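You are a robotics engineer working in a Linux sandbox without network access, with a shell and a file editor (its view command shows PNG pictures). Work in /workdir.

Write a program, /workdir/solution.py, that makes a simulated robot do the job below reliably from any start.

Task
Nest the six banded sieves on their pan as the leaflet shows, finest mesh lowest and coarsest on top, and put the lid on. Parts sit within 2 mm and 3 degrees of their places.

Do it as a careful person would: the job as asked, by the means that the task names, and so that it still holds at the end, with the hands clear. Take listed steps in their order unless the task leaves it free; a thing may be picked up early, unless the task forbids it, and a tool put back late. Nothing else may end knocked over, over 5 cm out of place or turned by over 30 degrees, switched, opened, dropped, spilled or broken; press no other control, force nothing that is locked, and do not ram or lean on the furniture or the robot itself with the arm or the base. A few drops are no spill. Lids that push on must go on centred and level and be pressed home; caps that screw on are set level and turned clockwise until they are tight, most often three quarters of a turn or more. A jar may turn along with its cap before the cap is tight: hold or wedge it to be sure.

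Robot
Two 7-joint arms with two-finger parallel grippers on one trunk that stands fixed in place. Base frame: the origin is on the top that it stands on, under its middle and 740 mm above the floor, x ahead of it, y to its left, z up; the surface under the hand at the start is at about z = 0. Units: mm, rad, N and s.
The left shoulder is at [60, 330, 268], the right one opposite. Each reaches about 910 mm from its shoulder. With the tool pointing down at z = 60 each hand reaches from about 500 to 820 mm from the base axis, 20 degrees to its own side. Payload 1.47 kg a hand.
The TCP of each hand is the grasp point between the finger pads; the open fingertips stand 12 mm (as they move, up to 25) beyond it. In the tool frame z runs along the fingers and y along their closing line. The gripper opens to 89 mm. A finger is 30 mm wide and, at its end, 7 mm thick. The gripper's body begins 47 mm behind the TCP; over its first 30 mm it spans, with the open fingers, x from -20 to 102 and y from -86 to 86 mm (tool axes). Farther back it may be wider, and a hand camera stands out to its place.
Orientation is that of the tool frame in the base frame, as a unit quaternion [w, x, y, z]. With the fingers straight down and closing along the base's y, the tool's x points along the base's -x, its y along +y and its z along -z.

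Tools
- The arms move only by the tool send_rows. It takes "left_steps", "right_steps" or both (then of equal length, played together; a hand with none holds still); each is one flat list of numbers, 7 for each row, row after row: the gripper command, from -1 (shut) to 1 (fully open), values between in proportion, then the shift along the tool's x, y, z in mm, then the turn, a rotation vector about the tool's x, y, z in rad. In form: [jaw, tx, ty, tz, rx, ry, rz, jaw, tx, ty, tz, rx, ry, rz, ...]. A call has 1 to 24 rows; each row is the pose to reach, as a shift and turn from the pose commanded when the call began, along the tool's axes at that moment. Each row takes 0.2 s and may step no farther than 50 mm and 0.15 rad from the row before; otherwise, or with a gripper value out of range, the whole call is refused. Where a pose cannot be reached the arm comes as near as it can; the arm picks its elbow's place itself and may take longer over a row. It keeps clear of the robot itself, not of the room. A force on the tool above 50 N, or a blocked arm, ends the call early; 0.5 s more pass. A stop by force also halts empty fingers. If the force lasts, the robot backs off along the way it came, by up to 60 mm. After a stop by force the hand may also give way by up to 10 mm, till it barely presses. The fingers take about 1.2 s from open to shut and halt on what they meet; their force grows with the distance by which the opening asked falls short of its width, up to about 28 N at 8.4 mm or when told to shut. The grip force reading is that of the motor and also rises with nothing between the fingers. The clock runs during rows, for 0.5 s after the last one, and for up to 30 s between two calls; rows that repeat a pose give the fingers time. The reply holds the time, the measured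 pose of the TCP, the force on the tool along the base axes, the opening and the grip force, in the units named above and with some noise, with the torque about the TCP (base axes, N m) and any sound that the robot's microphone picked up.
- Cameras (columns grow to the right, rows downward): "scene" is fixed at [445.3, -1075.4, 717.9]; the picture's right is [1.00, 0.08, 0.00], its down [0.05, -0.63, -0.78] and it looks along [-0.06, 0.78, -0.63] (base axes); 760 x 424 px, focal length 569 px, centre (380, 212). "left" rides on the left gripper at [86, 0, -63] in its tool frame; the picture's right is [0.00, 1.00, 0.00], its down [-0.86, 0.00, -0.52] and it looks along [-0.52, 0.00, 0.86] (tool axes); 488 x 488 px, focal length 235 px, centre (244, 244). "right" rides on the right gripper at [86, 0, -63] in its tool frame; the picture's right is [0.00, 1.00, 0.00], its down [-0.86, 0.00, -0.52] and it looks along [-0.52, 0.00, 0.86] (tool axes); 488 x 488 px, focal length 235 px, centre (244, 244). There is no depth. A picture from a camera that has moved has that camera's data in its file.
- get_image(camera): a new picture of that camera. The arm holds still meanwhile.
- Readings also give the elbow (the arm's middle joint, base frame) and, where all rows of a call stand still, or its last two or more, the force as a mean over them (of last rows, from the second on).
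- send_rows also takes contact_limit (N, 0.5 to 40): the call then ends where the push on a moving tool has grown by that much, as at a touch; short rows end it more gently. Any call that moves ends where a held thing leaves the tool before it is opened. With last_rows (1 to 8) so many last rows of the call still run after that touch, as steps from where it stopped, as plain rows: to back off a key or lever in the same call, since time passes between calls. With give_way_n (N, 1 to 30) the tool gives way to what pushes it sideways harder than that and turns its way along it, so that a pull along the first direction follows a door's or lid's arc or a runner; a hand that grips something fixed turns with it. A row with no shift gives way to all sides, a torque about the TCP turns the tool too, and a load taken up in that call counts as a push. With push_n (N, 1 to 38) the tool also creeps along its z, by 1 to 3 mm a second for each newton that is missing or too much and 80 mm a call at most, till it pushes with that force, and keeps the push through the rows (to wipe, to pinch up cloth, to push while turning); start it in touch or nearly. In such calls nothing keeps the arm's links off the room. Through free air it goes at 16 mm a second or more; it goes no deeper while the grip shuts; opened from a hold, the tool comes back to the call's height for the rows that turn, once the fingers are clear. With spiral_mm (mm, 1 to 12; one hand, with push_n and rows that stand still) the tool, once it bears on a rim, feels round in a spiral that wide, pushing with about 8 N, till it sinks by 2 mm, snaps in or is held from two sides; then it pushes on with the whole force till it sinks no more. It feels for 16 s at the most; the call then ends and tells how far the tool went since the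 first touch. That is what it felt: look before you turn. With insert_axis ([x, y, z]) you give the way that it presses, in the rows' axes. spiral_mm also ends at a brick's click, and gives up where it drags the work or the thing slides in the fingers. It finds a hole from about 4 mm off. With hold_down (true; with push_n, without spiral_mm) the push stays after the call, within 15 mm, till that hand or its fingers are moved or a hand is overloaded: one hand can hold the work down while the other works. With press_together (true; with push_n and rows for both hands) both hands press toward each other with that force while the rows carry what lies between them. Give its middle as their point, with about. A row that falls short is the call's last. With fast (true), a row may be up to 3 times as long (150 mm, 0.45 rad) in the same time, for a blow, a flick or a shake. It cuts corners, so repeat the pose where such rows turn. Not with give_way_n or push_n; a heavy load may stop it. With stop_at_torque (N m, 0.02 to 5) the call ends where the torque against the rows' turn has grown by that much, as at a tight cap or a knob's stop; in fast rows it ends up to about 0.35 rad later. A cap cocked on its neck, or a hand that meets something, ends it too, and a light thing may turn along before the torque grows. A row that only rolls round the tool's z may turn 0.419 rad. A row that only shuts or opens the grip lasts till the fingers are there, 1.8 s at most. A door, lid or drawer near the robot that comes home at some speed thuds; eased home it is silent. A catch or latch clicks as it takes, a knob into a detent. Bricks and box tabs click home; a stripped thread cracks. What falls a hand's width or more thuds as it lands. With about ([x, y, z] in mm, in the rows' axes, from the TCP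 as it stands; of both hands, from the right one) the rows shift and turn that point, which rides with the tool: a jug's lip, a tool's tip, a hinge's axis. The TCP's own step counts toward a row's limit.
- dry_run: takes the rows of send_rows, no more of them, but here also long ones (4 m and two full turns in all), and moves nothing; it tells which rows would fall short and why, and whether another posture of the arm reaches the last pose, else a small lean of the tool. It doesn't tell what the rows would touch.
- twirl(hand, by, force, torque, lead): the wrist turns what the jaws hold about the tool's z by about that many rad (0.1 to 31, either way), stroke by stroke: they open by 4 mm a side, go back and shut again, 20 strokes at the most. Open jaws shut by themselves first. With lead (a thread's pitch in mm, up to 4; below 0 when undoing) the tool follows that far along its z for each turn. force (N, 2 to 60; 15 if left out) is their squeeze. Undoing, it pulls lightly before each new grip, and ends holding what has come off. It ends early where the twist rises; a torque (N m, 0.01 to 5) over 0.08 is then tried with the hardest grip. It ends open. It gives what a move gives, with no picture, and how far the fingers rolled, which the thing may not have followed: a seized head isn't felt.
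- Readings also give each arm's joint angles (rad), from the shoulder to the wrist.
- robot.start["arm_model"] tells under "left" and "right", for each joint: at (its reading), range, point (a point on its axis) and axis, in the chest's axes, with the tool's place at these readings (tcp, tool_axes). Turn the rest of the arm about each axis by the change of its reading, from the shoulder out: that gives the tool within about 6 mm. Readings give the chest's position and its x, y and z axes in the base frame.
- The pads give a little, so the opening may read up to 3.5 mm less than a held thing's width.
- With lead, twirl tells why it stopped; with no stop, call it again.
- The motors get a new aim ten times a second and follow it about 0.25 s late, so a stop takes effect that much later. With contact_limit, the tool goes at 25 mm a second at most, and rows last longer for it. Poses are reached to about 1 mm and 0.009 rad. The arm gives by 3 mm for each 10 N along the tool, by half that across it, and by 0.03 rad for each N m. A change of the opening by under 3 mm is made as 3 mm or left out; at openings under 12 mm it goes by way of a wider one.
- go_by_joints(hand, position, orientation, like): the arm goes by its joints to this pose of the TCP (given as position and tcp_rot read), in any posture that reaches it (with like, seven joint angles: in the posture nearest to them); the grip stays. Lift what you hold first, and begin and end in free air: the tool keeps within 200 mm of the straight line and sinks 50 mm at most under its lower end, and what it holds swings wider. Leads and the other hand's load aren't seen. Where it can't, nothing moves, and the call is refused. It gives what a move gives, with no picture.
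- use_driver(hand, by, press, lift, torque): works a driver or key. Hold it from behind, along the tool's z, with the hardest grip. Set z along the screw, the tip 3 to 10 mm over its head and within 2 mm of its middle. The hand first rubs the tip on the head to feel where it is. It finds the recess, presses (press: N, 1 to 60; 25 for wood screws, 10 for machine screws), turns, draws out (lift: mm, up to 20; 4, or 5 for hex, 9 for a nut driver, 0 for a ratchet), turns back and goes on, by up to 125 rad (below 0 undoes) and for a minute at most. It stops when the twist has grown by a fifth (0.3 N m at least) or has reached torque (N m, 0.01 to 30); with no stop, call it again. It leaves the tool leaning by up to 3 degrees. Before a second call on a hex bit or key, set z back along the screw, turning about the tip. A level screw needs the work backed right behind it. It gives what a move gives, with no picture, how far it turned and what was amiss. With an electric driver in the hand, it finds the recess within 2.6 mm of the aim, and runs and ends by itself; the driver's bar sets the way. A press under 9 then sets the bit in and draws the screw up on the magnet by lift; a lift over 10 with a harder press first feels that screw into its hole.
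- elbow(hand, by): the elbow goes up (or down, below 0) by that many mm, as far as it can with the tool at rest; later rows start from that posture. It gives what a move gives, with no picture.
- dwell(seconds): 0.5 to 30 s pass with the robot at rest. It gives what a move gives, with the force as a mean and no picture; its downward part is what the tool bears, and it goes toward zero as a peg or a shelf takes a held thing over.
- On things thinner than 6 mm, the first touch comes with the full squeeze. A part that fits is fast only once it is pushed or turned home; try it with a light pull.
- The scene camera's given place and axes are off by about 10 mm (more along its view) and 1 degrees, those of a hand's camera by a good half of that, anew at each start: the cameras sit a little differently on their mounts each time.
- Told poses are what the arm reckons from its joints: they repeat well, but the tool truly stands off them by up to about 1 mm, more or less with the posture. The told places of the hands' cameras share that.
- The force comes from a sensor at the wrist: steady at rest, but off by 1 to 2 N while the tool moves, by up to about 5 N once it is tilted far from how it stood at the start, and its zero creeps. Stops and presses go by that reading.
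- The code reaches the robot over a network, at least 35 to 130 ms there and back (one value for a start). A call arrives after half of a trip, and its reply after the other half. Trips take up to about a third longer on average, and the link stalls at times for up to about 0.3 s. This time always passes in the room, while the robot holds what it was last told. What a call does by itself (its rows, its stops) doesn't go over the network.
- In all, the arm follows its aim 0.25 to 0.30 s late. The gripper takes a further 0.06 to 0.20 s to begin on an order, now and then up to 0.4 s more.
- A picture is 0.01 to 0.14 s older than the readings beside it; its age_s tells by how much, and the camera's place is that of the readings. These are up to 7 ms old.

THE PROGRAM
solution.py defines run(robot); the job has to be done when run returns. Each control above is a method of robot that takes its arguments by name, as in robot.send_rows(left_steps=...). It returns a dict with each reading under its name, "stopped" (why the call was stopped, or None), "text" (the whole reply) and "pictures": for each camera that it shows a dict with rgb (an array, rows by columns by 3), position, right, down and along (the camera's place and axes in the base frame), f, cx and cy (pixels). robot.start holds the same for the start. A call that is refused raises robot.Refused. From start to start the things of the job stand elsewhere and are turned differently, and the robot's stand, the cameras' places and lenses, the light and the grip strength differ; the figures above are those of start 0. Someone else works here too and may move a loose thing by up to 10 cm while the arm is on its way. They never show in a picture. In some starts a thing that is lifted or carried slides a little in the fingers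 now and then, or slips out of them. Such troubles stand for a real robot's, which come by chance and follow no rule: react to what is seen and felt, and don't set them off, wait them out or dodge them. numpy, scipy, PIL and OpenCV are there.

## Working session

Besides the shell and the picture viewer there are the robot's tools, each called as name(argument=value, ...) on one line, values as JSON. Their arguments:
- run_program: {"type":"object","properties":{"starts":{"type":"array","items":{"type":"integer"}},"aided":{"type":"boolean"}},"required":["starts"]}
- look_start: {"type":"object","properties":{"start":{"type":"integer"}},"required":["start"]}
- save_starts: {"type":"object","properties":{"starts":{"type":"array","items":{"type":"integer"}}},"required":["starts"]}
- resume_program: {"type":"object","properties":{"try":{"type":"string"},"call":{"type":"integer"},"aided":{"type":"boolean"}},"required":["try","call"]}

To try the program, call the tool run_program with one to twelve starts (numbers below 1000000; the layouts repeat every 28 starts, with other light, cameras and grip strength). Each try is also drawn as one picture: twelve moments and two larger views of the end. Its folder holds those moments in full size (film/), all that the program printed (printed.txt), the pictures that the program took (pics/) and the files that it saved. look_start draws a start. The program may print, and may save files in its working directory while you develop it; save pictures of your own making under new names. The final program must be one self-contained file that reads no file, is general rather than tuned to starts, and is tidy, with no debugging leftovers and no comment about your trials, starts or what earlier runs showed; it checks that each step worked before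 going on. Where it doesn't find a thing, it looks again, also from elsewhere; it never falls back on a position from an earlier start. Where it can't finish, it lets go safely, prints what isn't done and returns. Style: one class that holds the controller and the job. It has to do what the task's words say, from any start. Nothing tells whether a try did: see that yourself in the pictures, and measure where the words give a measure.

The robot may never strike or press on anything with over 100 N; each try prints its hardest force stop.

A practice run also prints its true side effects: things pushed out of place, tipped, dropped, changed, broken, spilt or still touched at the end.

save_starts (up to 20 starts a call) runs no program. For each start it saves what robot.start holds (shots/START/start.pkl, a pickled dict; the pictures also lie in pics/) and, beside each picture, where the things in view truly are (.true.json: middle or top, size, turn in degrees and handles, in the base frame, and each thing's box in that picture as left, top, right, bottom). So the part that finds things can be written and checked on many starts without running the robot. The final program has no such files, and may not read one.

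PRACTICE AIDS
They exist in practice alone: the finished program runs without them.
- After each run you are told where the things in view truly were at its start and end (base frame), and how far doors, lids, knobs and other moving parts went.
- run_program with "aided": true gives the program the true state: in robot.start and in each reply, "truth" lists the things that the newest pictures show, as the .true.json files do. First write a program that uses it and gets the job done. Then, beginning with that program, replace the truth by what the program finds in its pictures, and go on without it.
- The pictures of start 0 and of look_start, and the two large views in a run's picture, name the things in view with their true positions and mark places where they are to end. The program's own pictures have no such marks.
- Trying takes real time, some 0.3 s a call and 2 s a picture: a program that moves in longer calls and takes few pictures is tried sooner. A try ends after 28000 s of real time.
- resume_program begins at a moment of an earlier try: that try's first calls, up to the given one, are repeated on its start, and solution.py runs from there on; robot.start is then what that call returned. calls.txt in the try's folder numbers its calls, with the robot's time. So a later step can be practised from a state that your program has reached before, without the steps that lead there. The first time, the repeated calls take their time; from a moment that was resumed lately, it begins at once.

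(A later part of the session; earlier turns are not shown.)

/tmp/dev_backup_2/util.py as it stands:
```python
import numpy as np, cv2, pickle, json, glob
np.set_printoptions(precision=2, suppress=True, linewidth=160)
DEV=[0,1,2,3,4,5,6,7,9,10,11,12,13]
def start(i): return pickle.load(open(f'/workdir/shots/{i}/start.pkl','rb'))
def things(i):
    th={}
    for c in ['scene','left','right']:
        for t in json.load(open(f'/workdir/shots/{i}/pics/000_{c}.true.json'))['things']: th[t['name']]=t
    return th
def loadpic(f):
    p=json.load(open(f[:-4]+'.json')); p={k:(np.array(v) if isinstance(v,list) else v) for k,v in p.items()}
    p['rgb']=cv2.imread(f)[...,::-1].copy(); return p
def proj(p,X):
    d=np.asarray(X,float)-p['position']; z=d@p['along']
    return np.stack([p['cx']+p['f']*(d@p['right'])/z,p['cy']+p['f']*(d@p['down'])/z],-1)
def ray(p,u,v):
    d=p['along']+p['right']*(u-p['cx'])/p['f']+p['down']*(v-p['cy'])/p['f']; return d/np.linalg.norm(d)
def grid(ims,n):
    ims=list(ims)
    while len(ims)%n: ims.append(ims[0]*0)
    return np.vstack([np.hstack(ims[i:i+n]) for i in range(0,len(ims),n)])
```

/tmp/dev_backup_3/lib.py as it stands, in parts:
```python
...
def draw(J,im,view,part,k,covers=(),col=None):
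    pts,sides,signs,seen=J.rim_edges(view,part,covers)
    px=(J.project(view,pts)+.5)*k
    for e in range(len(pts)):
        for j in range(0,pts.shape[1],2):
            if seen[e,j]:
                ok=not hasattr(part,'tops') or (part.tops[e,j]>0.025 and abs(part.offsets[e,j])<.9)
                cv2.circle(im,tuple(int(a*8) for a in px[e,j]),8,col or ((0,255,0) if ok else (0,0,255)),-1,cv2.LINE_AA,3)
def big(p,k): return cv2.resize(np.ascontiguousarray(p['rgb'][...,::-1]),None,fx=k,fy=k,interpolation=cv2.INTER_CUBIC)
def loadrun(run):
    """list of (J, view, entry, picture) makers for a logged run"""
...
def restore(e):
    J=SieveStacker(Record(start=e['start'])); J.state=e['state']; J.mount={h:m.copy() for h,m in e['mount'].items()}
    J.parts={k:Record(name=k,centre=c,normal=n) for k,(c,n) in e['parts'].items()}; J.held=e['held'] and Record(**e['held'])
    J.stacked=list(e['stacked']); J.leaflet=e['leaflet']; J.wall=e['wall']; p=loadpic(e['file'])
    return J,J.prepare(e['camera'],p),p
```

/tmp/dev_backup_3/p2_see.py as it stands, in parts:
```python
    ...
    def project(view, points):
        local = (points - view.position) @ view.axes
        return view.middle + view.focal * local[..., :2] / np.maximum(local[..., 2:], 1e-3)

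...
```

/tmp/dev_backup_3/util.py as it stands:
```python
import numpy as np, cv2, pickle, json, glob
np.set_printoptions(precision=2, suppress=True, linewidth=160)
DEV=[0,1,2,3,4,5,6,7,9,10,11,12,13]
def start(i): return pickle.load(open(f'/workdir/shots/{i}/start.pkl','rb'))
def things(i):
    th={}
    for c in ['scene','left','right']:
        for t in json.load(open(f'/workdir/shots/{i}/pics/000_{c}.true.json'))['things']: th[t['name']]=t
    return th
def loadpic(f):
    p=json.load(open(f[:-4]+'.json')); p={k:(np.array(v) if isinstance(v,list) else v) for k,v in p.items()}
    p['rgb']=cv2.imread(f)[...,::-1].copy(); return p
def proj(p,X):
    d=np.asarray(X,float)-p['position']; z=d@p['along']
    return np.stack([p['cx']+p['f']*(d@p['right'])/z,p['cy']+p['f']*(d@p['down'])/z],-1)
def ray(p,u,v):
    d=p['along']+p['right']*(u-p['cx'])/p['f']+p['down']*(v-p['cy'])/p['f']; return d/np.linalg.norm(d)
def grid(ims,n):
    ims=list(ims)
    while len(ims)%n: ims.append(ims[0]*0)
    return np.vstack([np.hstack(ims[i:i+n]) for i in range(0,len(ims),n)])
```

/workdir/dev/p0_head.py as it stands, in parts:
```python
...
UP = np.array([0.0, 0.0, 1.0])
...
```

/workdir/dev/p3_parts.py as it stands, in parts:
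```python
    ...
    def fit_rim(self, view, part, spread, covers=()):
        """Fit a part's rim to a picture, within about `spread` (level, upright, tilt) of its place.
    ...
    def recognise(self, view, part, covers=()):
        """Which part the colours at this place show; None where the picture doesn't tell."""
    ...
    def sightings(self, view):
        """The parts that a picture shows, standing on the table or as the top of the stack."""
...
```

run_program(starts=[38,28,30,32,34,37,39,40], aided=true)

```text
start 38: the program ran to its end; ended at 601 s after 376 calls; force stops 0; side effects: none; picture: runs/012_start38/film.png
truly, at the start (base frame, mm): red-banded sieve middle [436.0, -354.0, 19.0], turned 176.0 degrees; blue-banded sieve middle [290.0, 83.0, 19.0], turned 171.0 degrees; yellow-banded sieve middle [291.0, -409.0, 19.0], turned -83.0 degrees; green-banded sieve middle [434.0, -123.0, 19.0], turned -93.0 degrees; white-banded sieve middle [145.0, -574.0, 19.0], turned -179.0 degrees; black-banded sieve middle [275.0, -105.0, 19.0], turned -100.0 degrees; small sieve lid middle [552.0, -563.0, 17.0], turned 54.0 degrees; sieve stack leaflet middle [620.0, -251.0, 133.0], turned -89.0 degrees; sealed sample jar middle [710.0, 170.0, 57.0], turned -70.0 degrees; small sieve pan middle [275.0, -250.0, 15.0], turned -90.0 degrees; sealed sample jar middle [690.0, 280.0, 57.0], turned -90.0 degrees
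truly, at the end (base frame, mm): red-banded sieve middle [274.0, -246.0, 41.0], turned -46.0 degrees; blue-banded sieve middle [274.0, -246.0, 71.0], turned 89.0 degrees; yellow-banded sieve middle [274.0, -246.0, 101.0], turned -91.0 degrees; green-banded sieve middle [274.0, -246.0, 131.0], turned -90.0 degrees; white-banded sieve middle [274.0, -246.0, 161.0], turned -90.0 degrees; black-banded sieve middle [101.0, 24.0, 19.0], turned -140.0 degrees; small sieve lid middle [552.0, -563.0, 17.0], turned 54.0 degrees
ate the left camera. / no room to calibrate the left camera. / no room to calibrate the left camera. / no room to calibrate the left camera. / no room to calibrate the left camera. / no room to calibrate the left camera. / no room to calibrate the left camera. / no room to calibrate the left camera. / no room to calibrate the left camera. / no room to calibrate the left camera. / no room to calibrate the left camera. Not done. Not seated on the stack: black, lid.

start 28: the program ran to its end; ended at 501 s after 335 calls; force stops 0; side effects: none; picture: runs/012_start28/film.png
truly, at the start (base frame, mm): red-banded sieve middle [496.0, -139.0, 19.0], turned -85.0 degrees; blue-banded sieve middle [112.0, 80.0, 19.0], turned 132.0 degrees; yellow-banded sieve middle [270.0, -344.0, 19.0], turned 49.0 degrees; green-banded sieve middle [392.0, -9.0, 19.0], turned 32.0 degrees; white-banded sieve middle [392.0, -559.0, 19.0], turned 40.0 degrees; black-banded sieve middle [166.0, -76.0, 19.0], turned -73.0 degrees; small sieve lid middle [678.0, -406.0, 17.0], turned 113.0 degrees; sieve stack leaflet middle [581.0, 65.0, 133.0], turned -43.0 degrees; small sieve pan middle [301.0, -194.0, 15.0], turned -45.0 degrees
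truly, at the end (base frame, mm): red-banded sieve middle [301.0, -195.0, 41.0], turned -90.0 degrees; blue-banded sieve middle [301.0, -195.0, 71.0], turned 89.0 degrees; yellow-banded sieve middle [300.0, -196.0, 101.0], turned 45.0 degrees; green-banded sieve middle [300.0, -196.0, 131.0], turned 21.0 degrees; white-banded sieve middle [301.0, -196.0, 161.0], turned 65.0 degrees; black-banded sieve middle [301.0, -196.0, 191.0], turned -26.0 degrees; small sieve lid middle [302.0, -195.0, 219.0], turned 152.0 degrees; sealed sample jar middle [311.0, 410.0, 57.0], turned -25.0 degrees
he fing / FORCED drop green stack 4 [ 303.2  -199.24  169. / the green part caught on the rim under  / FORCED drop white on black 0 [153.9  -25.35 107. / the white part slipped out of the finge / FORCED drop black high 0 [166.11 -76.21 230.4 ] / the black part slipped out of the finge / no way to bring the black part to the s / FORCED drop lid stack 4 [ 299.14 -200.01  251.16 / the lid part slipped out of the fingers Done: the six sieves are nested on their pan, with the lid o

start 30: the program ran to its end; ended at 2989 s after 1595 calls; force stops 0; side effects: none; picture: runs/012_start30/film.png
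truly, at the start (base frame, mm): red-banded sieve middle [496.0, -224.0, 19.0], turned 81.0 degrees; blue-banded sieve middle [116.0, -106.0, 19.0], turned -70.0 degrees; yellow-banded sieve middle [323.0, -375.0, 19.0], turned -142.0 degrees; green-banded sieve middle [327.0, -49.0, 19.0], turned -136.0 degrees; white-banded sieve middle [514.0, -523.0, 19.0], turned -121.0 degrees; black-banded sieve middle [207.0, 32.0, 19.0], turned 27.0 degrees; small sieve lid middle [731.0, -296.0, 17.0], turned 68.0 degrees; sieve stack leaflet middle [565.0, 50.0, 133.0], turned -49.0 degrees; small sieve pan middle [301.0, -194.0, 15.0], turned -45.0 degrees
truly, at the end (base frame, mm): red-banded sieve middle [293.0, -179.0, 41.0], turned 110.0 degrees; blue-banded sieve middle [694.0, -243.0, 25.0], turned -59.0 degrees; yellow-banded sieve middle [330.0, -249.0, 48.0], turned -97.0 degrees; green-banded sieve middle [327.0, -49.0, 19.0], turned -136.0 degrees; white-banded sieve middle [514.0, -523.0, 19.0], turned -121.0 degrees; black-banded sieve middle [207.0, 32.0, 19.0], turned 27.0 degrees; small sieve lid middle [737.0, -302.0, 17.0], turned 64.0 degrees; sealed sample jar middle [311.0, 410.0, 57.0], turned -25.0 degrees
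d, blue. / not found: pan, red, blue. / not found: pan, red, blue. / not found: pan, red, blue. / not found: pan, red, blue. / not found: pan, red, blue. / not found: pan, red, blue. / not found: pan, red, blue. / not found: pan, red, blue. / not found: pan, red, blue. / not found: pan, red, blue. / not found: pan, red, blue. / not found: pan, red, blue. / FORCED table yellow / the yellow part slipped out of the fing Not done. Not seated on the stack: yellow, green, white, bla

start 32: the program ran to its end; ended at 1065 s after 688 calls; force stops 0; side effects: none; picture: runs/012_start32/film.png
truly, at the start (base frame, mm): red-banded sieve middle [378.0, -380.0, 19.0], turned 45.0 degrees; blue-banded sieve middle [154.0, 114.0, 19.0], turned -59.0 degrees; yellow-banded sieve middle [211.0, -352.0, 19.0], turned 84.0 degrees; green-banded sieve middle [333.0, 162.0, 19.0], turned -99.0 degrees; white-banded sieve middle [194.0, -524.0, 19.0], turned 32.0 degrees; black-banded sieve middle [349.0, -29.0, 19.0], turned -53.0 degrees; small sieve lid middle [388.0, -666.0, 17.0], turned 87.0 degrees; sieve stack leaflet middle [576.0, -281.0, 133.0], turned -92.0 degrees; small sieve pan middle [225.0, -200.0, 15.0], turned -90.0 degrees; sealed sample jar middle [660.0, 220.0, 57.0], turned -70.0 degrees
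truly, at the end (base frame, mm): 
where it was. / the black part isn't where it was. / the black part isn't where it was. / the black part isn't where it was. / the black part isn't where it was. / the black part isn't where it was. / the black part isn't where it was. / the black part isn't where it was. / the black part isn't where it was. / the black part isn't where it was. / the black part isn't where it was. / the black part isn't where it was. Not done. Not seated on the stack: black, lid.

start 34: the program ran to its end; ended at 3627 s after 1989 calls; force stops 0; side effects: ss sieve2 on the floor; ss sieve1 was dropped, not set down; ss sieve2 was dropped, not set down; picture: runs/012_start34/film.png
truly, at the start (base frame, mm): red-banded sieve middle [419.0, -244.0, 19.0], turned -27.0 degrees; blue-banded sieve middle [383.0, 172.0, 19.0], turned -178.0 degrees; yellow-banded sieve middle [117.0, -161.0, 19.0], turned -168.0 degrees; green-banded sieve middle [161.0, 49.0, 19.0], turned 142.0 degrees; white-banded sieve middle [192.0, -447.0, 19.0], turned -41.0 degrees; black-banded sieve middle [404.0, 34.0, 19.0], turned 99.0 degrees; small sieve lid middle [415.0, -505.0, 17.0], turned 123.0 degrees; sieve stack leaflet middle [634.0, -119.0, 133.0], turned -83.0 degrees; small sieve pan middle [275.0, -150.0, 15.0], turned -90.0 degrees; sealed sample jar middle [710.0, 270.0, 57.0], turned -70.0 degrees
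truly, at the end (base frame, mm): red-banded sieve middle [277.0, -144.0, 41.0], turned 9.0 degrees; blue-banded sieve middle [290.0, -642.0, 19.0], turned 90.0 degrees; yellow-banded sieve middle [-31.0, -127.0, -721.0], turned 170.0 degrees; green-banded sieve middle [161.0, 49.0, 19.0], turned 142.0 degrees; white-banded sieve middle [192.0, -447.0, 19.0], turned -41.0 degrees; black-banded sieve middle [404.0, 34.0, 19.0], turned 99.0 degrees; small sieve lid middle [415.0, -505.0, 17.0], turned 123.0 degrees
d, blue. / not found: pan, red, blue. / not found: pan, red, blue. / not found: pan, red, blue. / not found: pan, red, blue. / not found: pan, red, blue. / not found: pan, red, blue. / not found: pan, red, blue. / not found: pan, red, blue. / not found: pan, red, blue. / not found: pan, red, blue. / no free way for the left arm. / no free way for the left arm. / not found: pan, red, blue. / not found: pan, red, blue. Not done. Not seated on the stack: yellow, green, white, bla

start 37: the program ran to its end; ended at 2549 s after 1317 calls; force stops 0; side effects: ss sieve2 on the floor; ss sieve1 was dropped, not set down; ss sieve2 was dropped, not set down; picture: runs/012_start37/film.png
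truly, at the start (base frame, mm): red-banded sieve middle [340.0, -35.0, 19.0], turned 52.0 degrees; blue-banded sieve middle [32.0, 168.0, 19.0], turned -36.0 degrees; yellow-banded sieve middle [312.0, -223.0, 19.0], turned -45.0 degrees; green-banded sieve middle [170.0, 42.0, 19.0], turned 165.0 degrees; white-banded sieve middle [286.0, -402.0, 19.0], turned -141.0 degrees; black-banded sieve middle [53.0, -133.0, 19.0], turned -47.0 degrees; small sieve lid middle [463.0, -116.0, 17.0], turned -37.0 degrees; sieve stack leaflet middle [541.0, 111.0, 133.0], turned -44.0 degrees; small sieve pan middle [230.0, -124.0, 15.0], turned -45.0 degrees
truly, at the end (base frame, mm): red-banded sieve middle [234.0, -128.0, 41.0], turned 45.0 degrees; blue-banded sieve middle [497.0, -65.0, 25.0], turned -122.0 degrees; yellow-banded sieve middle [391.0, -833.0, -721.0], turned 5.0 degrees; green-banded sieve middle [170.0, 42.0, 19.0], turned 165.0 degrees; white-banded sieve middle [286.0, -402.0, 19.0], turned -141.0 degrees; black-banded sieve middle [53.0, -133.0, 19.0], turned -47.0 degrees; small sieve lid middle [448.0, -120.0, 17.0], turned -35.0 degrees; sealed sample jar middle [240.0, 481.0, 57.0], turned -25.0 degrees
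 / not found: yellow. / not found: yellow. / not found: yellow. / not found: yellow. / not found: yellow. / not found: yellow. / not found: yellow. / not found: yellow. / not found: yellow. / not found: yellow. / not found: yellow. / not found: yellow. / not found: yellow. / not found: yellow. / not found: yellow. / not found: yellow. / not found: yellow. / not found: yellow. / not found: yellow. / not found: yellow. Not done. Not seated on the stack: yellow, green, white, bla

start 39: the program ran to its end; ended at 1516 s after 985 calls; force stops 2, the hardest at 73 N; side effects: none; picture: runs/012_start39/film.png
truly, at the start (base frame, mm): red-banded sieve middle [374.0, -126.0, 19.0], turned -169.0 degrees; blue-banded sieve middle [-31.0, -183.0, 19.0], turned 45.0 degrees; yellow-banded sieve middle [485.0, -354.0, 19.0], turned 43.0 degrees; green-banded sieve middle [142.0, 58.0, 19.0], turned 51.0 degrees; white-banded sieve middle [297.0, -535.0, 19.0], turned 11.0 degrees; black-banded sieve middle [143.0, -198.0, 19.0], turned 52.0 degrees; small sieve lid middle [639.0, -422.0, 17.0], turned 17.0 degrees; sieve stack leaflet middle [548.0, -3.0, 133.0], turned -44.0 degrees; small sieve pan middle [301.0, -265.0, 15.0], turned -45.0 degrees; sealed sample jar middle [311.0, 339.0, 57.0], turned -25.0 degrees
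truly, at the end (base frame, mm): red-banded sieve middle [291.0, -261.0, 41.0], turned 104.0 degrees; blue-banded sieve middle [291.0, -261.0, 71.0], turned -99.0 degrees; yellow-banded sieve middle [172.0, -188.0, 40.0], turned -158.0 degrees; green-banded sieve middle [293.0, -271.0, 107.0], turned 2.0 degrees; white-banded sieve middle [297.0, -535.0, 19.0], turned 11.0 degrees; black-banded sieve middle [106.0, -217.0, 19.0], turned 54.0 degrees; small sieve lid middle [639.0, -422.0, 17.0], turned 17.0 degrees; sealed sample jar middle [311.0, 339.0, 57.0], turned -25.0 degrees; sealed sample jar middle [219.0, 403.0, 57.0], turned -45.0 degrees
/ the stack isn't where it was. / go_by_joints was refused: it found no w / FORCED table green / the green part caught on the rim under  / the green part caught on the rim under  / the green part caught on the rim under  / the stack isn't where it was. / FORCED table green / the right hand was stopped: stopped in  / the green part caught on the rim under  / FORCED table green / the right arm was stopped: stopped (rig Not done. Not seated on the stack: green, white, black, lid.

start 40: the program ran to its end; ended at 779 s after 301 calls; force stops 0; side effects: none; picture: runs/012_start40/film.png
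truly, at the start (base frame, mm): red-banded sieve middle [434.0, -157.0, 19.0], turned -84.0 degrees; blue-banded sieve middle [338.0, 376.0, 19.0], turned 14.0 degrees; yellow-banded sieve middle [234.0, -95.0, 19.0], turned 84.0 degrees; green-banded sieve middle [439.0, 205.0, 19.0], turned -126.0 degrees; white-banded sieve middle [191.0, -237.0, 19.0], turned 104.0 degrees; black-banded sieve middle [423.0, 8.0, 19.0], turned 29.0 degrees; small sieve lid middle [397.0, -347.0, 17.0], turned -136.0 degrees; sieve stack leaflet middle [633.0, 97.0, 133.0], turned -90.0 degrees; small sieve pan middle [275.0, 50.0, 15.0], turned -90.0 degrees; moisture tin middle [690.0, -430.0, 19.0], turned -90.0 degrees
truly, at the end (base frame, mm): red-banded sieve middle [274.0, 49.0, 41.0], turned -45.0 degrees; blue-banded sieve middle [274.0, 49.0, 71.0], turned 66.0 degrees; yellow-banded sieve middle [274.0, 49.0, 101.0], turned 87.0 degrees; green-banded sieve middle [274.0, 49.0, 131.0], turned -115.0 degrees; white-banded sieve middle [495.0, -23.0, 39.0], turned -44.0 degrees; black-banded sieve middle [423.0, 8.0, 19.0], turned 29.0 degrees; small sieve lid middle [397.0, -347.0, 17.0], turned -136.0 degrees
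 / no way to bring the white part to the s / no way to bring the white part to the s / no way to bring the white part to the s / no way to bring the white part to the s / no way to bring the white part to the s / no way to bring the white part to the s / no way to bring the white part to the s / no way to bring the white part to the s / no way to bring the white part to the s / no way to bring the white part to the s Not done. Not seated on the stack: white, black, lid.
```

```bash
cd /workdir; for d in runs/012_*; do echo "== $d"; grep -h -E "^(Trouble|FORCED|Traceback)|RESULT.*False" $d/log.txt | cut -c1-95 | uniq -c | head -26; done
```

```text
== runs/012_start28
      1 Trouble: no way to bring the red part to the stack.
      1 FORCED table red
      1 Trouble: the blue part isn't where it was.
      1 Trouble: forced.
      1 FORCED table blue
      1 FORCED drop yellow stack 1 [ 300.18 -195.67  169.83]
      1 Trouble: the yellow part slipped out of the fingers.
      1 RESULT yellow False miss [-2.49  3.12  1.92] abs 2.18 tilt [-19.42  19.66] (105.0, -1.5)
      1 FORCED drop green stack 4 [ 303.2  -199.24  169.33]
      1 Trouble: the green part caught on the rim under it.
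      1 FORCED drop white on black 0 [153.9  -25.35 107.95]
      1 Trouble: the white part slipped out of the fingers.
      1 FORCED drop black high 0 [166.11 -76.21 230.4 ]
      1 Trouble: the black part slipped out of the fingers.
      1 Trouble: no way to bring the black part to the stack.
      1 FORCED drop lid stack 4 [ 299.14 -200.01  251.16]
      1 Trouble: the lid part slipped out of the fingers.
== runs/012_start30
      1 Trouble: no way to bring the red part to the stack.
      1 FORCED table red
      1 Trouble: forced.
      1 FORCED table blue
      1 Trouble: the yellow part isn't where it was.
      1 FORCED drop yellow stack 2 [ 299.01 -192.61  168.86]
      1 Trouble: the yellow part slipped out of the fingers.
      1 RESULT yellow False miss [0.58 0.97 4.09] abs 4.11 tilt [  2.11 -20.59] (105.0, -3.0)
      1 Trouble: the stack isn't where it was.
     23 Trouble: not found: pan, red, blue.
      1 Trouble: the stack isn't where it was.
     34 Trouble: not found: pan, red, blue.
      1 FORCED table yellow
      1 Trouble: the yellow part slipped out of the fingers.
== runs/012_start32
      1 Trouble: no way to bring the red part to the stack.
      1 FORCED table red
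      1 Trouble: forced.
      1 FORCED table blue
      1 Trouble: the yellow part slipped out of the fingers.
      1 FORCED drop yellow stack 2 [ 223.32 -200.19  169.66]
      1 Trouble: the yellow part slipped out of the fingers.
      1 RESULT yellow False miss [ 0.11 -0.06  3.98] abs 4.73 tilt [-21.78  12.75] (106.0, 6.0)
      1 Trouble: the green part isn't where it was.
      1 FORCED drop green stack 14 [ 212.95 -201.23  169.49]
      1 Trouble: the green part caught on the rim under it.
      1 FORCED drop white on black 0 [347.64 -74.85 108.45]
      1 Trouble: the white part slipped out of the fingers.
      2 Trouble: no way to bring the white part to the stack.
      1 FORCED drop black high 0 [350.75 -29.33 248.13]
      1 Trouble: the black part slipped out of the fingers.
     11 Trouble: the black part isn't where it was.
      1 Trouble: the fingers met something on their way to the black part.
      4 Trouble: the black part isn't where it was.
      1 Trouble: the fingers met something on their way to the black part.
     10 Trouble: the black part isn't where it was.
      1 Trouble: the fingers met something on their way to the black part.
      1 Trouble: the black part isn't where it was.
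      1 Trouble: the fingers met something on their way to the black part.
     17 Trouble: the black part isn't where it was.
== runs/012_start34
      1 Trouble: no way to bring the red part to the stack.
      1 FORCED table red
      1 Trouble: forced.
      1 FORCED table blue
      1 Trouble: the yellow part isn't where it was.
      1 FORCED drop yellow stack 1 [ 275.11 -150.86  168.5 ]
      1 Trouble: the yellow part slipped out of the fingers.
      1 RESULT yellow False miss [-2.07  5.89  1.74] abs 1.78 tilt [-16.77   4.95] (105.0, 6.5)
      1 Trouble: the stack isn't where it was.
      2 Trouble: not found: pan, red, blue.
      1 Trouble: the yellow part slipped out of the fingers.
      1 Trouble: not found: pan, red, blue, yellow.
      5 Trouble: not found: pan, red, blue.
      1 Trouble: no free way for the right arm.
      3 Trouble: not found: pan, red, blue.
      1 Trouble: no free way for the right arm.
     40 Trouble: not found: pan, red, blue.
      2 Trouble: no free way for the left arm.
      2 Trouble: not found: pan, red, blue.
== runs/012_start37
     17 Trouble: no way to bring the red part to the stack.
      1 Trouble: the red part isn't where it was.
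     13 Trouble: no way to bring the red part to the stack.
      1 FORCED table red
      1 Trouble: forced.
      1 FORCED table blue
      1 FORCED drop yellow stack 2 [ 228.03 -124.19  169.22]
      1 Trouble: the yellow part slipped out of the fingers.
      1 Trouble: the yellow part isn't where it was.
      1 RESULT yellow False miss [-1.11  0.32  3.11] abs 2.90 tilt [-14.69  11.26] (105.0, 0.5)
      1 Trouble: the stack isn't where it was.
      2 Trouble: not found: pan, red, blue.
      1 Trouble: the yellow part slipped out of the fingers.
      1 Trouble: not found: pan, red, blue, yellow.
     24 Trouble: not found: yellow.
== runs/012_start38
      1 Trouble: no way to bring the red part to the stack.
      1 FORCED table red
      1 Trouble: the red part slipped out of the fingers.
      1 Trouble: the stack isn't where it was.
      1 Trouble: forced.
      1 FORCED table blue
      1 FORCED drop yellow stack 0 [ 271.95 -246.18  168.95]
      1 Trouble: the yellow part slipped out of the fingers.
      1 RESULT yellow False miss [1.3  1.34 2.64] abs 2.74 tilt [-24.65   9.01] (106.0, -1.0)
      1 FORCED drop green stack 8 [ 281.1  -251.58  168.03]
      1 Trouble: the green part slipped out of the fingers.
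      1 RESULT green False miss [-0.31 -0.13  4.62] abs 4.20 tilt [-13.72   7.08] (136.0, -1.0)
      1 FORCED drop white on black 0 [218.66 -89.07 107.57]
      1 Trouble: the white part slipped out of the fingers.
      1 FORCED drop black high 0 [ 274.73 -104.86  208.74]
      1 Trouble: the black part slipped out of the fingers.
      1 Trouble: not found: black.
      1 Trouble: no way to bring the black part to the stack.
      1 Trouble: the black part isn't where it was.
      1 Trouble: the fingers met something on their way to the black part.
      1 Trouble: no way to bring the black part to the stack.
      1 Trouble: the fingers met something on their way to the black part.
      1 Trouble: no way to bring the black part to the stack.
      1 Trouble: the fingers met something on their way to the black part.
     42 Trouble: no room to calibrate the left camera.
== runs/012_start39
      1 Trouble: no way to bring the red part to the stack.
      1 FORCED table red
      1 Trouble: forced.
      1 FORCED table blue
      1 FORCED drop yellow stack 0 [ 300.24 -265.29  168.72]
      1 Trouble: the yellow part slipped out of the fingers.
      1 RESULT yellow False miss [-0.47 -6.66 -1.47] abs -1.34 tilt [  9.19 -26.27] (105.0, -6.5)
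      1 Trouble: the fingers missed the yellow part.
      1 RESULT yellow False miss [ 1.84 -3.86  2.  ] abs 2.12 tilt [  9.06 -26.07] (105.0, -6.5)
      1 Trouble: the fingers met something on their way to the yellow part.
      1 RESULT yellow False miss [1.05 1.76 2.18] abs 2.30 tilt [  9.26 -26.17] (106.0, -5.5)
      1 FORCED drop green stack 13 [ 292.87 -246.92  169.95]
      1 Trouble: the green part slipped out of the fingers.
      1 RESULT green False miss [-0.49 -2.07  2.46] abs 3.07 tilt [  5.09 -19.19] (135.0, 7.0)
      1 Trouble: the stack isn't where it was.
      1 Trouble: not found: pan, red, blue, yellow.
      1 Trouble: the stack isn't where it was.
      1 Trouble: the green part slipped out of the fingers.
      2 Trouble: the green part caught on the rim under it.
      1 Trouble: the stack isn't where it was.
      2 Trouble: go_by_joints was refused: it found no way there; nothing moved.
      1 FORCED table green
      1 Trouble: the green part caught on the rim under it.
      1 Trouble: the stack isn't where it was.
      1 Trouble: the green part caught on the rim under it.
      1 FORCED table green
== runs/012_start40
      3 Trouble: no way to bring the red part to the stack.
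      1 FORCED table red
      1 Trouble: forced.
      1 FORCED table blue
      1 FORCED drop yellow stack 2 [275.24  48.35 168.61]
      1 Trouble: the yellow part slipped out of the fingers.
      1 RESULT yellow False miss [0.01 0.99 3.31] abs 3.35 tilt [-17.57  14.8 ] (106.0, 2.5)
      1 FORCED drop green stack 6 [270.92  55.51 168.7 ]
      1 FORCED drop white on black 0 [464.22  -0.53 107.37]
      1 Trouble: the white part slipped out of the fingers.
     53 Trouble: no way to bring the white part to the stack.
```

```bash
cd /workdir; f(){ cut -c1-330 | sed 's/J\[[^]]*\]//; s/q\[[^]]*\]//' | cut -c1-170; }; grep -m1 -B7 -A8 "slipped out" runs/012_start38/log.txt | f; echo; grep -m1 -B4 -A4 "slipped out" runs/012_start32/log.txt | f; echo;  grep -m1 -B8 -A2 "fingers met" runs/012_start38/log.txt | f; python3 - <<'E'
exec(open('dev/lib.py').read())
ims=[]
for run,name,why in (('012_start38','black','look_at'),('012_start32','black','look_at'),('012_start37','yellow','look_at'),('012_start40','white','search')):
    L=[e for e in loadrun(run) if e['why'][-1]==why and name in e['true'] and (why=='search' or np.hypot(*(np.array(e['state'][e['camera']+'_position'])-e['true'][name]['centre'])[:2])<70)]
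    e=L[-1]; print(run,e['n'],e['true'][name]); ims.append(cv2.imread(e['file']))
cv2.imwrite('/tmp/a.png',np.vstack([np.hstack(ims[:2]),np.hstack(ims[2:])]))
E
```

```text
    note red c[ 435.21 -354.04   37.97] tilt[ 0.12 -0.09] seen 0.81 found 0.97 TRUE [436.0, -354.0, 19.0] tilt 0 err [-0.82 -0.01 -0.03]
 #43 t71.0 send r p[410.0, -397.0, 39.4]  F[0.5, 0.1, 0.2] o24.5   
 #44 t72.6 send r p[410.0, -397.1, 39.4]  F[0.5, -0.3, 0.2] o4.9   
 #45 t74.5 send r p[410.0, -397.6, 109.7]  F[0.5, 0.1, -1.3] o4.9   
FORCED table red
 #46 t76.7 go_b r p[286.3, -257.1, 90.0]  F[0.5, -0.4, -1.5] o4.9  JERR 0.01  
 #47 t78.3 send r p[293.4, -256.1, 58.5]  F[5.5, -2.8, 13.5] o11.2   
Trouble: the red part slipped out of the fingers.
 #48 t80.8 send r p[295.3, -256.2, 62.3]  F[0.7, 0.3, 0.1] o23.6   
 #49 look right
 #50 t84.9 go_b r p[437.8, -146.6, 325.0]  F[0.4, 0.0, -0.1] o23.6  JERR 0.05  
 #51 look right
 #52 t88.9 go_b r p[353.7, -269.9, 325.0]  F[0.9, 0.3, -0.2] o23.6  JERR 0.01  
 #53 look right
    note red c[ 271.28 -249.05   61.53] tilt[ -8.24 -20.7 ] seen 1.00 found 0.80 TRUE [275.0, -242.0, 45.0] tilt 23 err [-0.99 -0.19 -0.97]
PLAN red ('right', array([  0., -50.,   2.]), np.float64(3.3), np.float64(1.4), 70) 0.1s

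    note yellow c[ 211.2  -351.8    37.89] tilt[0.14 0.09] seen 0.81 found 0.99 TRUE [211.0, -352.0, 19.0] tilt 0 err [ 0.15  0.17 -0.11]
 #124 t192.6 send r p[255.6, -377.3, 39.7]  F[-0.4, 0.1, 0.1] o24.0   
 #125 t194.2 send r p[255.6, -377.4, 39.6]  F[-0.1, 0.3, 0.2] o5.2   
 #126 t195.7 send r p[255.4, -376.4, 109.3]  F[-0.1, -0.3, 0.2] o0.0  stopped in row 6 (right hand): the held thing left the tool; 
Trouble: the yellow part slipped out of the fingers.
 #127 t197.3 send r p[255.5, -376.4, 109.1]  F[-0.3, -0.2, 0.3] o24.0   
 #128 look right
    note yellow c[ 209.77 -350.84   38.  ] tilt[0. 0.] seen 0.87 found 0.99 TRUE [210.0, -351.0, 19.0] tilt 0 err [-0.23  0.16  0.  ]
PLAN yellow ('right', array([  0., -50.,   2.]), np.float64(5.9), np.float64(1.6), 70) 0.1s

 #352 t552.4 go_b r p[224.1, 103.2, 228.6]  F[1.1, 0.0, -0.6] o23.9  JERR 0.03  
 #353 t554.0 go_b r p[143.7, -8.4, 109.6]  F[1.4, -0.4, -0.7] o23.9  JERR 0.03  
 #354 look right
    note black c[99.88 22.61 32.95] tilt[2.27 1.04] seen 0.88 found 0.68 TRUE [275.0, -105.0, 19.0] tilt 0 err [-175.87  127.26   -5.03]
 #355 t555.4 send r p[140.0, -8.3, 67.8]  F[1.2, -0.2, -0.8] o23.9   
 #356 look right
    note black c[98.93 22.21 32.1 ] tilt[3.97 1.13] seen 0.81 found 0.63 TRUE [275.0, -105.0, 19.0] tilt 0 err [-177.39  126.84   -5.85]
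 #357 t557.1 send r p[138.5, -8.7, 56.8]  F[1.3, -0.2, 0.4] o23.9  stopped in row 5 (right hand): the force on the tool changed 
Trouble: the fingers met something on their way to the black part.
 #358 t559.7 send r p[138.8, -8.3, 101.3]  F[1.1, -0.1, -1.1] o23.9   
PLAN black None 0.1s
012_start38 294 {'name': 'black-banded sieve', 'centre': [275.0, -105.0, 19.0], 'size': [105.0, 105.0, 38.0], 'yaw': -100.0, 'tilt': 0, 'foot_top_z': [0.0, 38.0]}
012_start32 548 {'name': 'black-banded sieve', 'centre': [164.0, 132.0, 19.0], 'size': [105.0, 105.0, 38.0], 'yaw': 149.0, 'tilt': 180, 'foot_top_z': [0.0, 38.0]}Traceback (most recent call last):
  File "<stdin>", line 4, in <module>
  File "<string>", line 33, in loadrun
AssertionError
```

View /tmp/a.png

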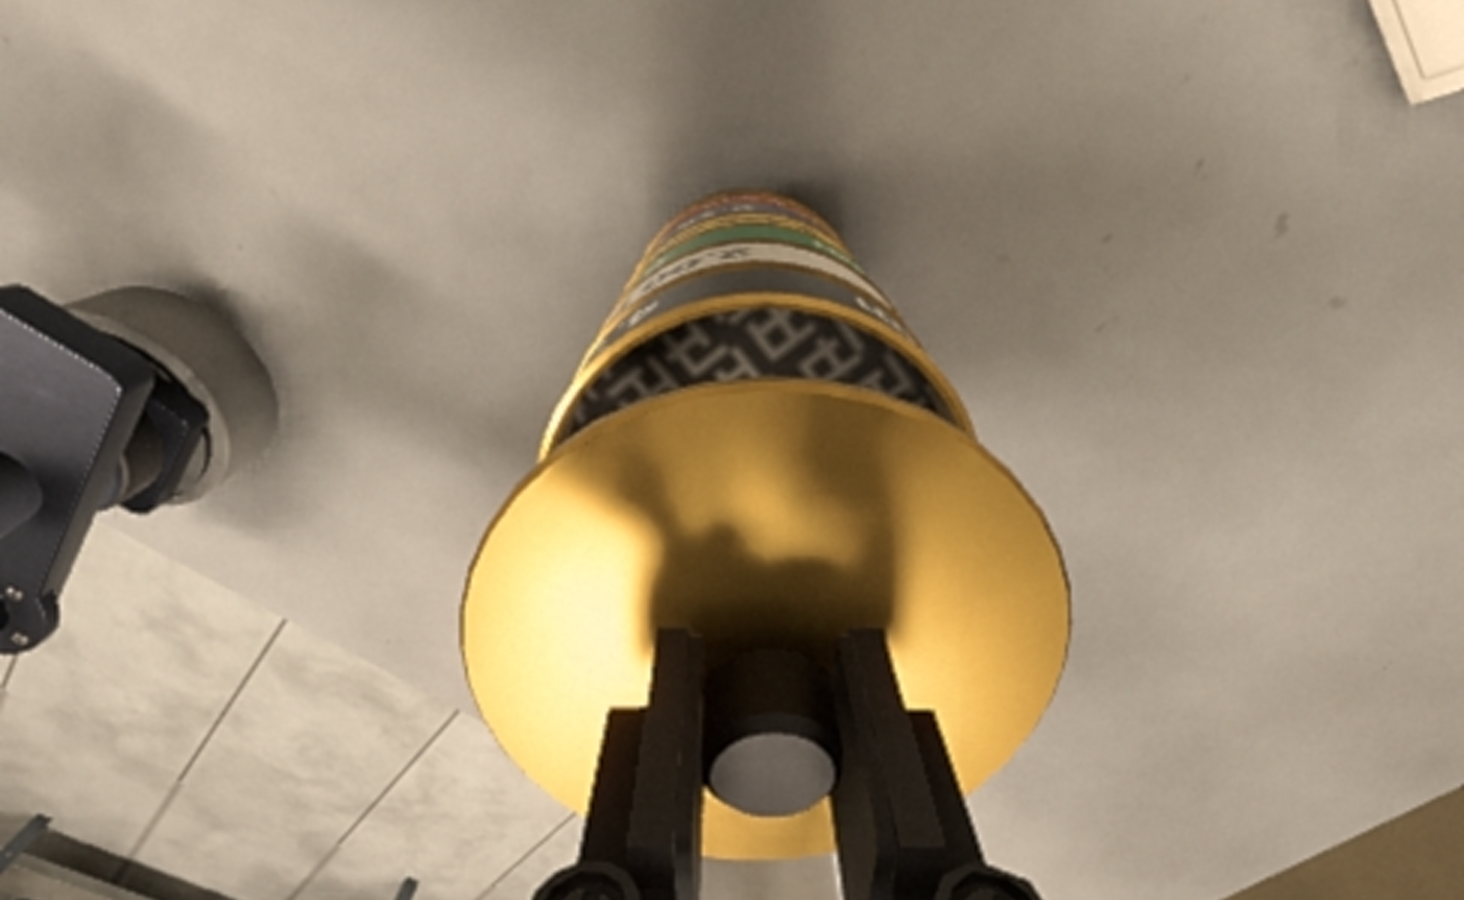

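```bash
cd /workdir; grep -n -E "note pan|note red|PLAN|Trouble|FORCED" runs/012_start38/log.txt | head -32 | cut -c1-170; python3 - <<'E'
exec(open('dev/lib.py').read())
L=loadrun('012_start38')
for e in L[:30]:
    print(e['n'],e['camera'],e['why'][-1],'true pan',e['true'].get('pan',{}).get('centre'),'known',e['parts'].get('pan',[None])[0])
E
```

```text
9:    note red c[ 435.88 -347.87   38.  ] tilt[0. 0.] seen 1.00 found 0.88 TRUE [436.0, -354.0, 19.0] tilt 0 err [-0.12  6.13  0.  ]
10:    note pan c[ 273.76 -244.     30.  ] tilt[0. 0.] seen 0.68 found 0.97 TRUE [275.0, -250.0, 15.0] tilt 0 err [-1.24  6.    0.  ]
22:    note pan c[288.02  82.34  30.  ] tilt[0. 0.] seen 1.00 found 0.62 TRUE [275.0, -250.0, 15.0] tilt 0 err [ 13.02 332.34   0.  ]
30:    note pan c[ 271.92 -246.27   30.  ] tilt[0. 0.] seen 1.00 found 0.86 TRUE [275.0, -250.0, 15.0] tilt 0 err [-3.08  3.73  0.  ]
32:Trouble: no way to bring the red part to the stack.
35:    note red c[ 434.99 -347.32   38.  ] tilt[0. 0.] seen 1.00 found 0.80 TRUE [436.0, -354.0, 19.0] tilt 0 err [-1.01  6.68  0.  ]
36:    note pan c[277.8   88.32  30.  ] tilt[0. 0.] seen 1.00 found 0.65 TRUE [275.0, -250.0, 15.0] tilt 0 err [  2.8  338.32   0.  ]
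37:PLAN red ('right', array([  0., -50.,   2.]), np.float64(2.3), np.float64(1.4), 70) 0.2s
38:PLAN red ('right', array([  0., -50.,   2.]), np.float64(1.9), np.float64(2.6), 70) 0.1s
55:PLAN red ('right', array([  0., -50.,   2.]), np.float64(3.2), np.float64(1.4), 70) 0.2s
56:PLAN red ('right', array([  0., -50.,   2.]), np.float64(1.9), np.float64(3.5), 70) 0.1s
60:    note red c[ 435.59 -354.24   38.  ] tilt[-0.01 -0.2 ] seen 0.90 found 0.95 TRUE [436.0, -354.0, 19.0] tilt 0 err [-0.41 -0.17  0.  ]
63:    note red c[ 435.21 -354.04   37.97] tilt[ 0.12 -0.09] seen 0.81 found 0.97 TRUE [436.0, -354.0, 19.0] tilt 0 err [-0.82 -0.01 -0.03]
67:FORCED table red
70:Trouble: the red part slipped out of the fingers.
77:    note red c[ 271.28 -249.05   61.53] tilt[ -8.24 -20.7 ] seen 1.00 found 0.80 TRUE [275.0, -242.0, 45.0] tilt 23 err [-0.99 -0.19 -0.97]
78:PLAN red ('right', array([  0., -50.,   2.]), np.float64(3.3), np.float64(1.4), 70) 0.1s
81:    note red c[ 271.31 -249.     62.44] tilt[ -8.79 -20.61] seen 0.89 found 0.87 TRUE [275.0, -242.0, 45.0] tilt 23 err [-0.78 -0.17 -0.05]
84:    note red c[ 271.08 -249.13   62.26] tilt[ -8.62 -20.84] seen 0.82 found 0.85 TRUE [275.0, -242.0, 45.0] tilt 23 err [-1.06 -0.21 -0.2 ]
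94:Trouble: the stack isn't where it was.
99:    note pan c[ 276.45 -248.12   30.  ] tilt[0. 0.] seen 1.00 found 0.99 TRUE [272.0, -246.0, 15.0] tilt 0 err [ 4.45 -2.12  0.  ]
106:    note pan c[ 271.6  -246.76   30.02] tilt[-0.    0.02] seen 0.40 found 0.87 TRUE [272.0, -246.0, 15.0] tilt 0 err [-0.4  -0.77  0.02]
111:    note pan c[ 271.97 -246.93   30.03] tilt[-0.    0.02] seen 0.36 found 0.98 TRUE [272.0, -246.0, 15.0] tilt 0 err [-0.03 -0.93  0.03]
136:    note red c[ 272.59 -246.25   59.83] tilt[0.25 0.11] seen 0.88 found 0.91 TRUE [273.0, -246.0, 41.0] tilt 0 err [-0.49 -0.29 -0.17]
138:PLAN blue ('right', array([  0., -50.,   2.]), np.float64(1.5), np.float64(1.7), 70) 0.2s
153:    note red c[ 272.32 -246.16   59.93] tilt[0.24 0.09] seen 0.42 found 0.96 TRUE [273.0, -246.0, 41.0] tilt 0 err [-0.76 -0.19 -0.07]
158:    note red c[ 272.37 -245.74   59.97] tilt[0.23 0.08] seen 0.37 found 0.96 TRUE [273.0, -246.0, 41.0] tilt 0 err [-0.7   0.24 -0.03]
160:Trouble: forced.
162:FORCED table blue
172:PLAN blue ('right', array([  0., -50.,   2.]), np.float64(1.7), np.float64(1.7), 70) 0.1s
187:    note red c[ 272.41 -245.88   60.03] tilt[0.23 0.06] seen 0.42 found 0.89 TRUE [273.0, -246.0, 41.0] tilt 0 err [-0.66  0.1   0.03]
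192:    note red c[ 272.53 -246.07   60.06] tilt[0.23 0.05] seen 0.37 found 0.89 TRUE [273.0, -246.0, 41.0] tilt 0 err [-0.55 -0.09  0.06]
4 right search true pan [275.0, -250.0, 15.0] known None
6 right search true pan [275.0, -250.0, 15.0] known [ 273.76 -244.     30.  ]
8 right search true pan [275.0, -250.0, 15.0] known [ 273.76 -244.     30.  ]
10 right search true pan [275.0, -250.0, 15.0] known [ 273.76 -244.     30.  ]
13 right search true pan [275.0, -250.0, 15.0] known [ 273.76 -244.     30.  ]
17 right search true pan None known [288.02  82.34  30.  ]
20 right search true pan [275.0, -250.0, 15.0] known [288.02  82.34  30.  ]
22 right search true pan [275.0, -250.0, 15.0] known [ 271.92 -246.27   30.  ]
25 right calibrate true pan [275.0, -250.0, 15.0] known [277.8   88.32  30.  ]
28 right calibrate true pan [275.0, -250.0, 15.0] known [277.8   88.32  30.  ]
31 right calibrate true pan [275.0, -250.0, 15.0] known [277.8   88.32  30.  ]
34 right calibrate true pan [275.0, -250.0, 15.0] known [277.8   88.32  30.  ]
37 right calibrate true pan [275.0, -250.0, 15.0] known [277.8   88.32  30.  ]
40 right look_at true pan [275.0, -250.0, 15.0] known [277.8   88.32  30.  ]
42 right look_at true pan [275.0, -250.0, 15.0] known [277.8   88.32  30.  ]
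49 right search true pan [272.0, -247.0, 15.0] known [277.8   88.32  30.  ]
51 right search true pan [272.0, -248.0, 15.0] known [277.8   88.32  30.  ]
53 right search true pan [272.0, -248.0, 15.0] known [277.8   88.32  30.  ]
55 right look_at true pan [272.0, -248.0, 15.0] known [277.8   88.32  30.  ]
57 right look_at true pan [272.0, -248.0, 15.0] known [277.8   88.32  30.  ]
64 right put_on_stack true pan [272.0, -246.0, 15.0] known [277.8   88.32  30.  ]
66 right search true pan [272.0, -246.0, 15.0] known None
68 right search true pan None known None
72 right put_on_stack true pan [272.0, -246.0, 15.0] known [ 276.45 -248.12   30.  ]
74 right put_on_stack true pan [272.0, -246.0, 15.0] known [ 271.6  -246.76   30.02]
91 right look_at true pan [273.0, -246.0, 15.0] known [ 271.97 -246.93   30.03]
93 right look_at true pan [273.0, -246.0, 15.0] known [ 271.97 -246.93   30.03]
95 right look_at true pan [273.0, -246.0, 15.0] known [ 271.97 -246.93   30.03]
101 right put_on_stack true pan [273.0, -246.0, 15.0] known [ 271.97 -246.93   30.03]
103 right put_on_stack true pan [273.0, -246.0, 15.0] known [ 272.32 -246.16   30.  ]
```

```bash
cd /workdir; python3 - <<'E'
exec(open('dev/lib.py').read())
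L=loadrun('012_start38'); ims=[]
for e in L[:12]:
    J,v,p=restore(e)
    S=J.sightings(v); print(e['n'],[(s.name,s.centre[:2].round(),round(s.found,2)) for s in S])
    for s in S:
        if s.name=='pan' and s.centre[1]>0:
            im=big(p,4); draw(J,im,v,s,4); x,y=(J.project(v,s.centre)*4).astype(int)
            for a in (big(p,4),im): ims.append(np.pad(a,((300,300),(300,300),(0,0)))[y+100:y+500,x+100:x+500])
            ray=s.centre-v.position; print('  slant',np.hypot(*ray[:2])/-ray[2],np.linalg.norm(ray))
            f=J.fit_rim(v,Record(name='red',centre=np.array([289,85,38.]),normal=UP),(5,5,.01)); print('  as sieve',f.centre,f.found,J.recognise(v,f))
cv2.imwrite('/tmp/a.png',np.hstack(ims))
E
```

```text
4 [('red', array([ 436., -348.]), np.float64(0.88)), ('pan', array([ 274., -244.]), np.float64(0.97)), ('yellow', array([ 292., -404.]), np.float64(0.95)), ('green', array([ 433., -115.]), np.float64(0.96))]
6 [('pan', array([ 273., -246.]), np.float64(0.88)), ('red', array([ 434., -348.]), np.float64(0.87)), ('black', array([ 271., -101.]), np.float64(0.94)), ('yellow', array([ 291., -404.]), np.float64(0.96))]
8 [('pan', array([ 268., -248.]), np.float64(0.93)), ('lid', array([ 548., -557.]), np.float64(1.0)), ('yellow', array([ 286., -407.]), np.float64(0.91))]
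10 [('lid', array([ 553., -557.]), np.float64(1.0)), ('red', array([ 435., -350.]), np.float64(0.8)), ('green', array([ 430., -118.]), np.float64(0.98)), ('pan', array([ 273., -247.]), np.float64(0.99)), ('yellow', array([ 291., -406.]), np.float64(0.98))]
13 [('pan', array([ 273., -253.]), np.float64(0.96)), ('pan', array([288.,  82.]), np.float64(0.62)), ('red', array([ 434., -353.]), np.float64(0.78)), ('green', array([ 430., -124.]), np.float64(0.95)), ('yellow', array([ 290., -410.]), np.float64(0.95))]
  slant 0.40434376420727475 359.0838283234565
  as sieve [284.95  79.81  35.52] 1.0 None
17 [('white', array([ 148., -577.]), np.float64(0.83)), ('yellow', array([ 291., -412.]), np.float64(0.92))]
20 [('pan', array([ 272., -246.]), np.float64(0.85)), ('red', array([ 434., -348.]), np.float64(0.95)), ('blue', array([283.,  87.]), np.float64(1.0)), ('yellow', array([ 290., -404.]), np.float64(0.98))]
22 [('pan', array([ 273., -247.]), np.float64(0.94)), ('red', array([ 435., -347.]), np.float64(0.8)), ('pan', array([278.,  89.]), np.float64(0.6)), ('yellow', array([ 293., -406.]), np.float64(0.88)), ('black', array([ 272., -102.]), np.float64(0.78)), ('lid', array([ 553., -551.]), np.float64(0.86))]
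  slant 0.5323423646035469 430.1497261680189
  as sieve [284.29  84.63  37.87] 0.9416666666666667 None
25 [('pan', array([ 279., -246.]), np.float64(0.97)), ('black', array([ 277., -102.]), np.float64(0.95)), ('blue', array([289.,  86.]), np.float64(0.98)), ('red', array([ 440., -349.]), np.float64(1.0))]
28 [('red', array([ 434., -353.]), np.float64(0.77)), ('black', array([ 270., -108.]), np.float64(1.0)), ('pan', array([ 271., -254.]), np.float64(1.0))]
31 [('green', array([ 433., -127.]), np.float64(0.92))]
34 [('green', array([ 432., -120.]), np.float64(0.98))]
```

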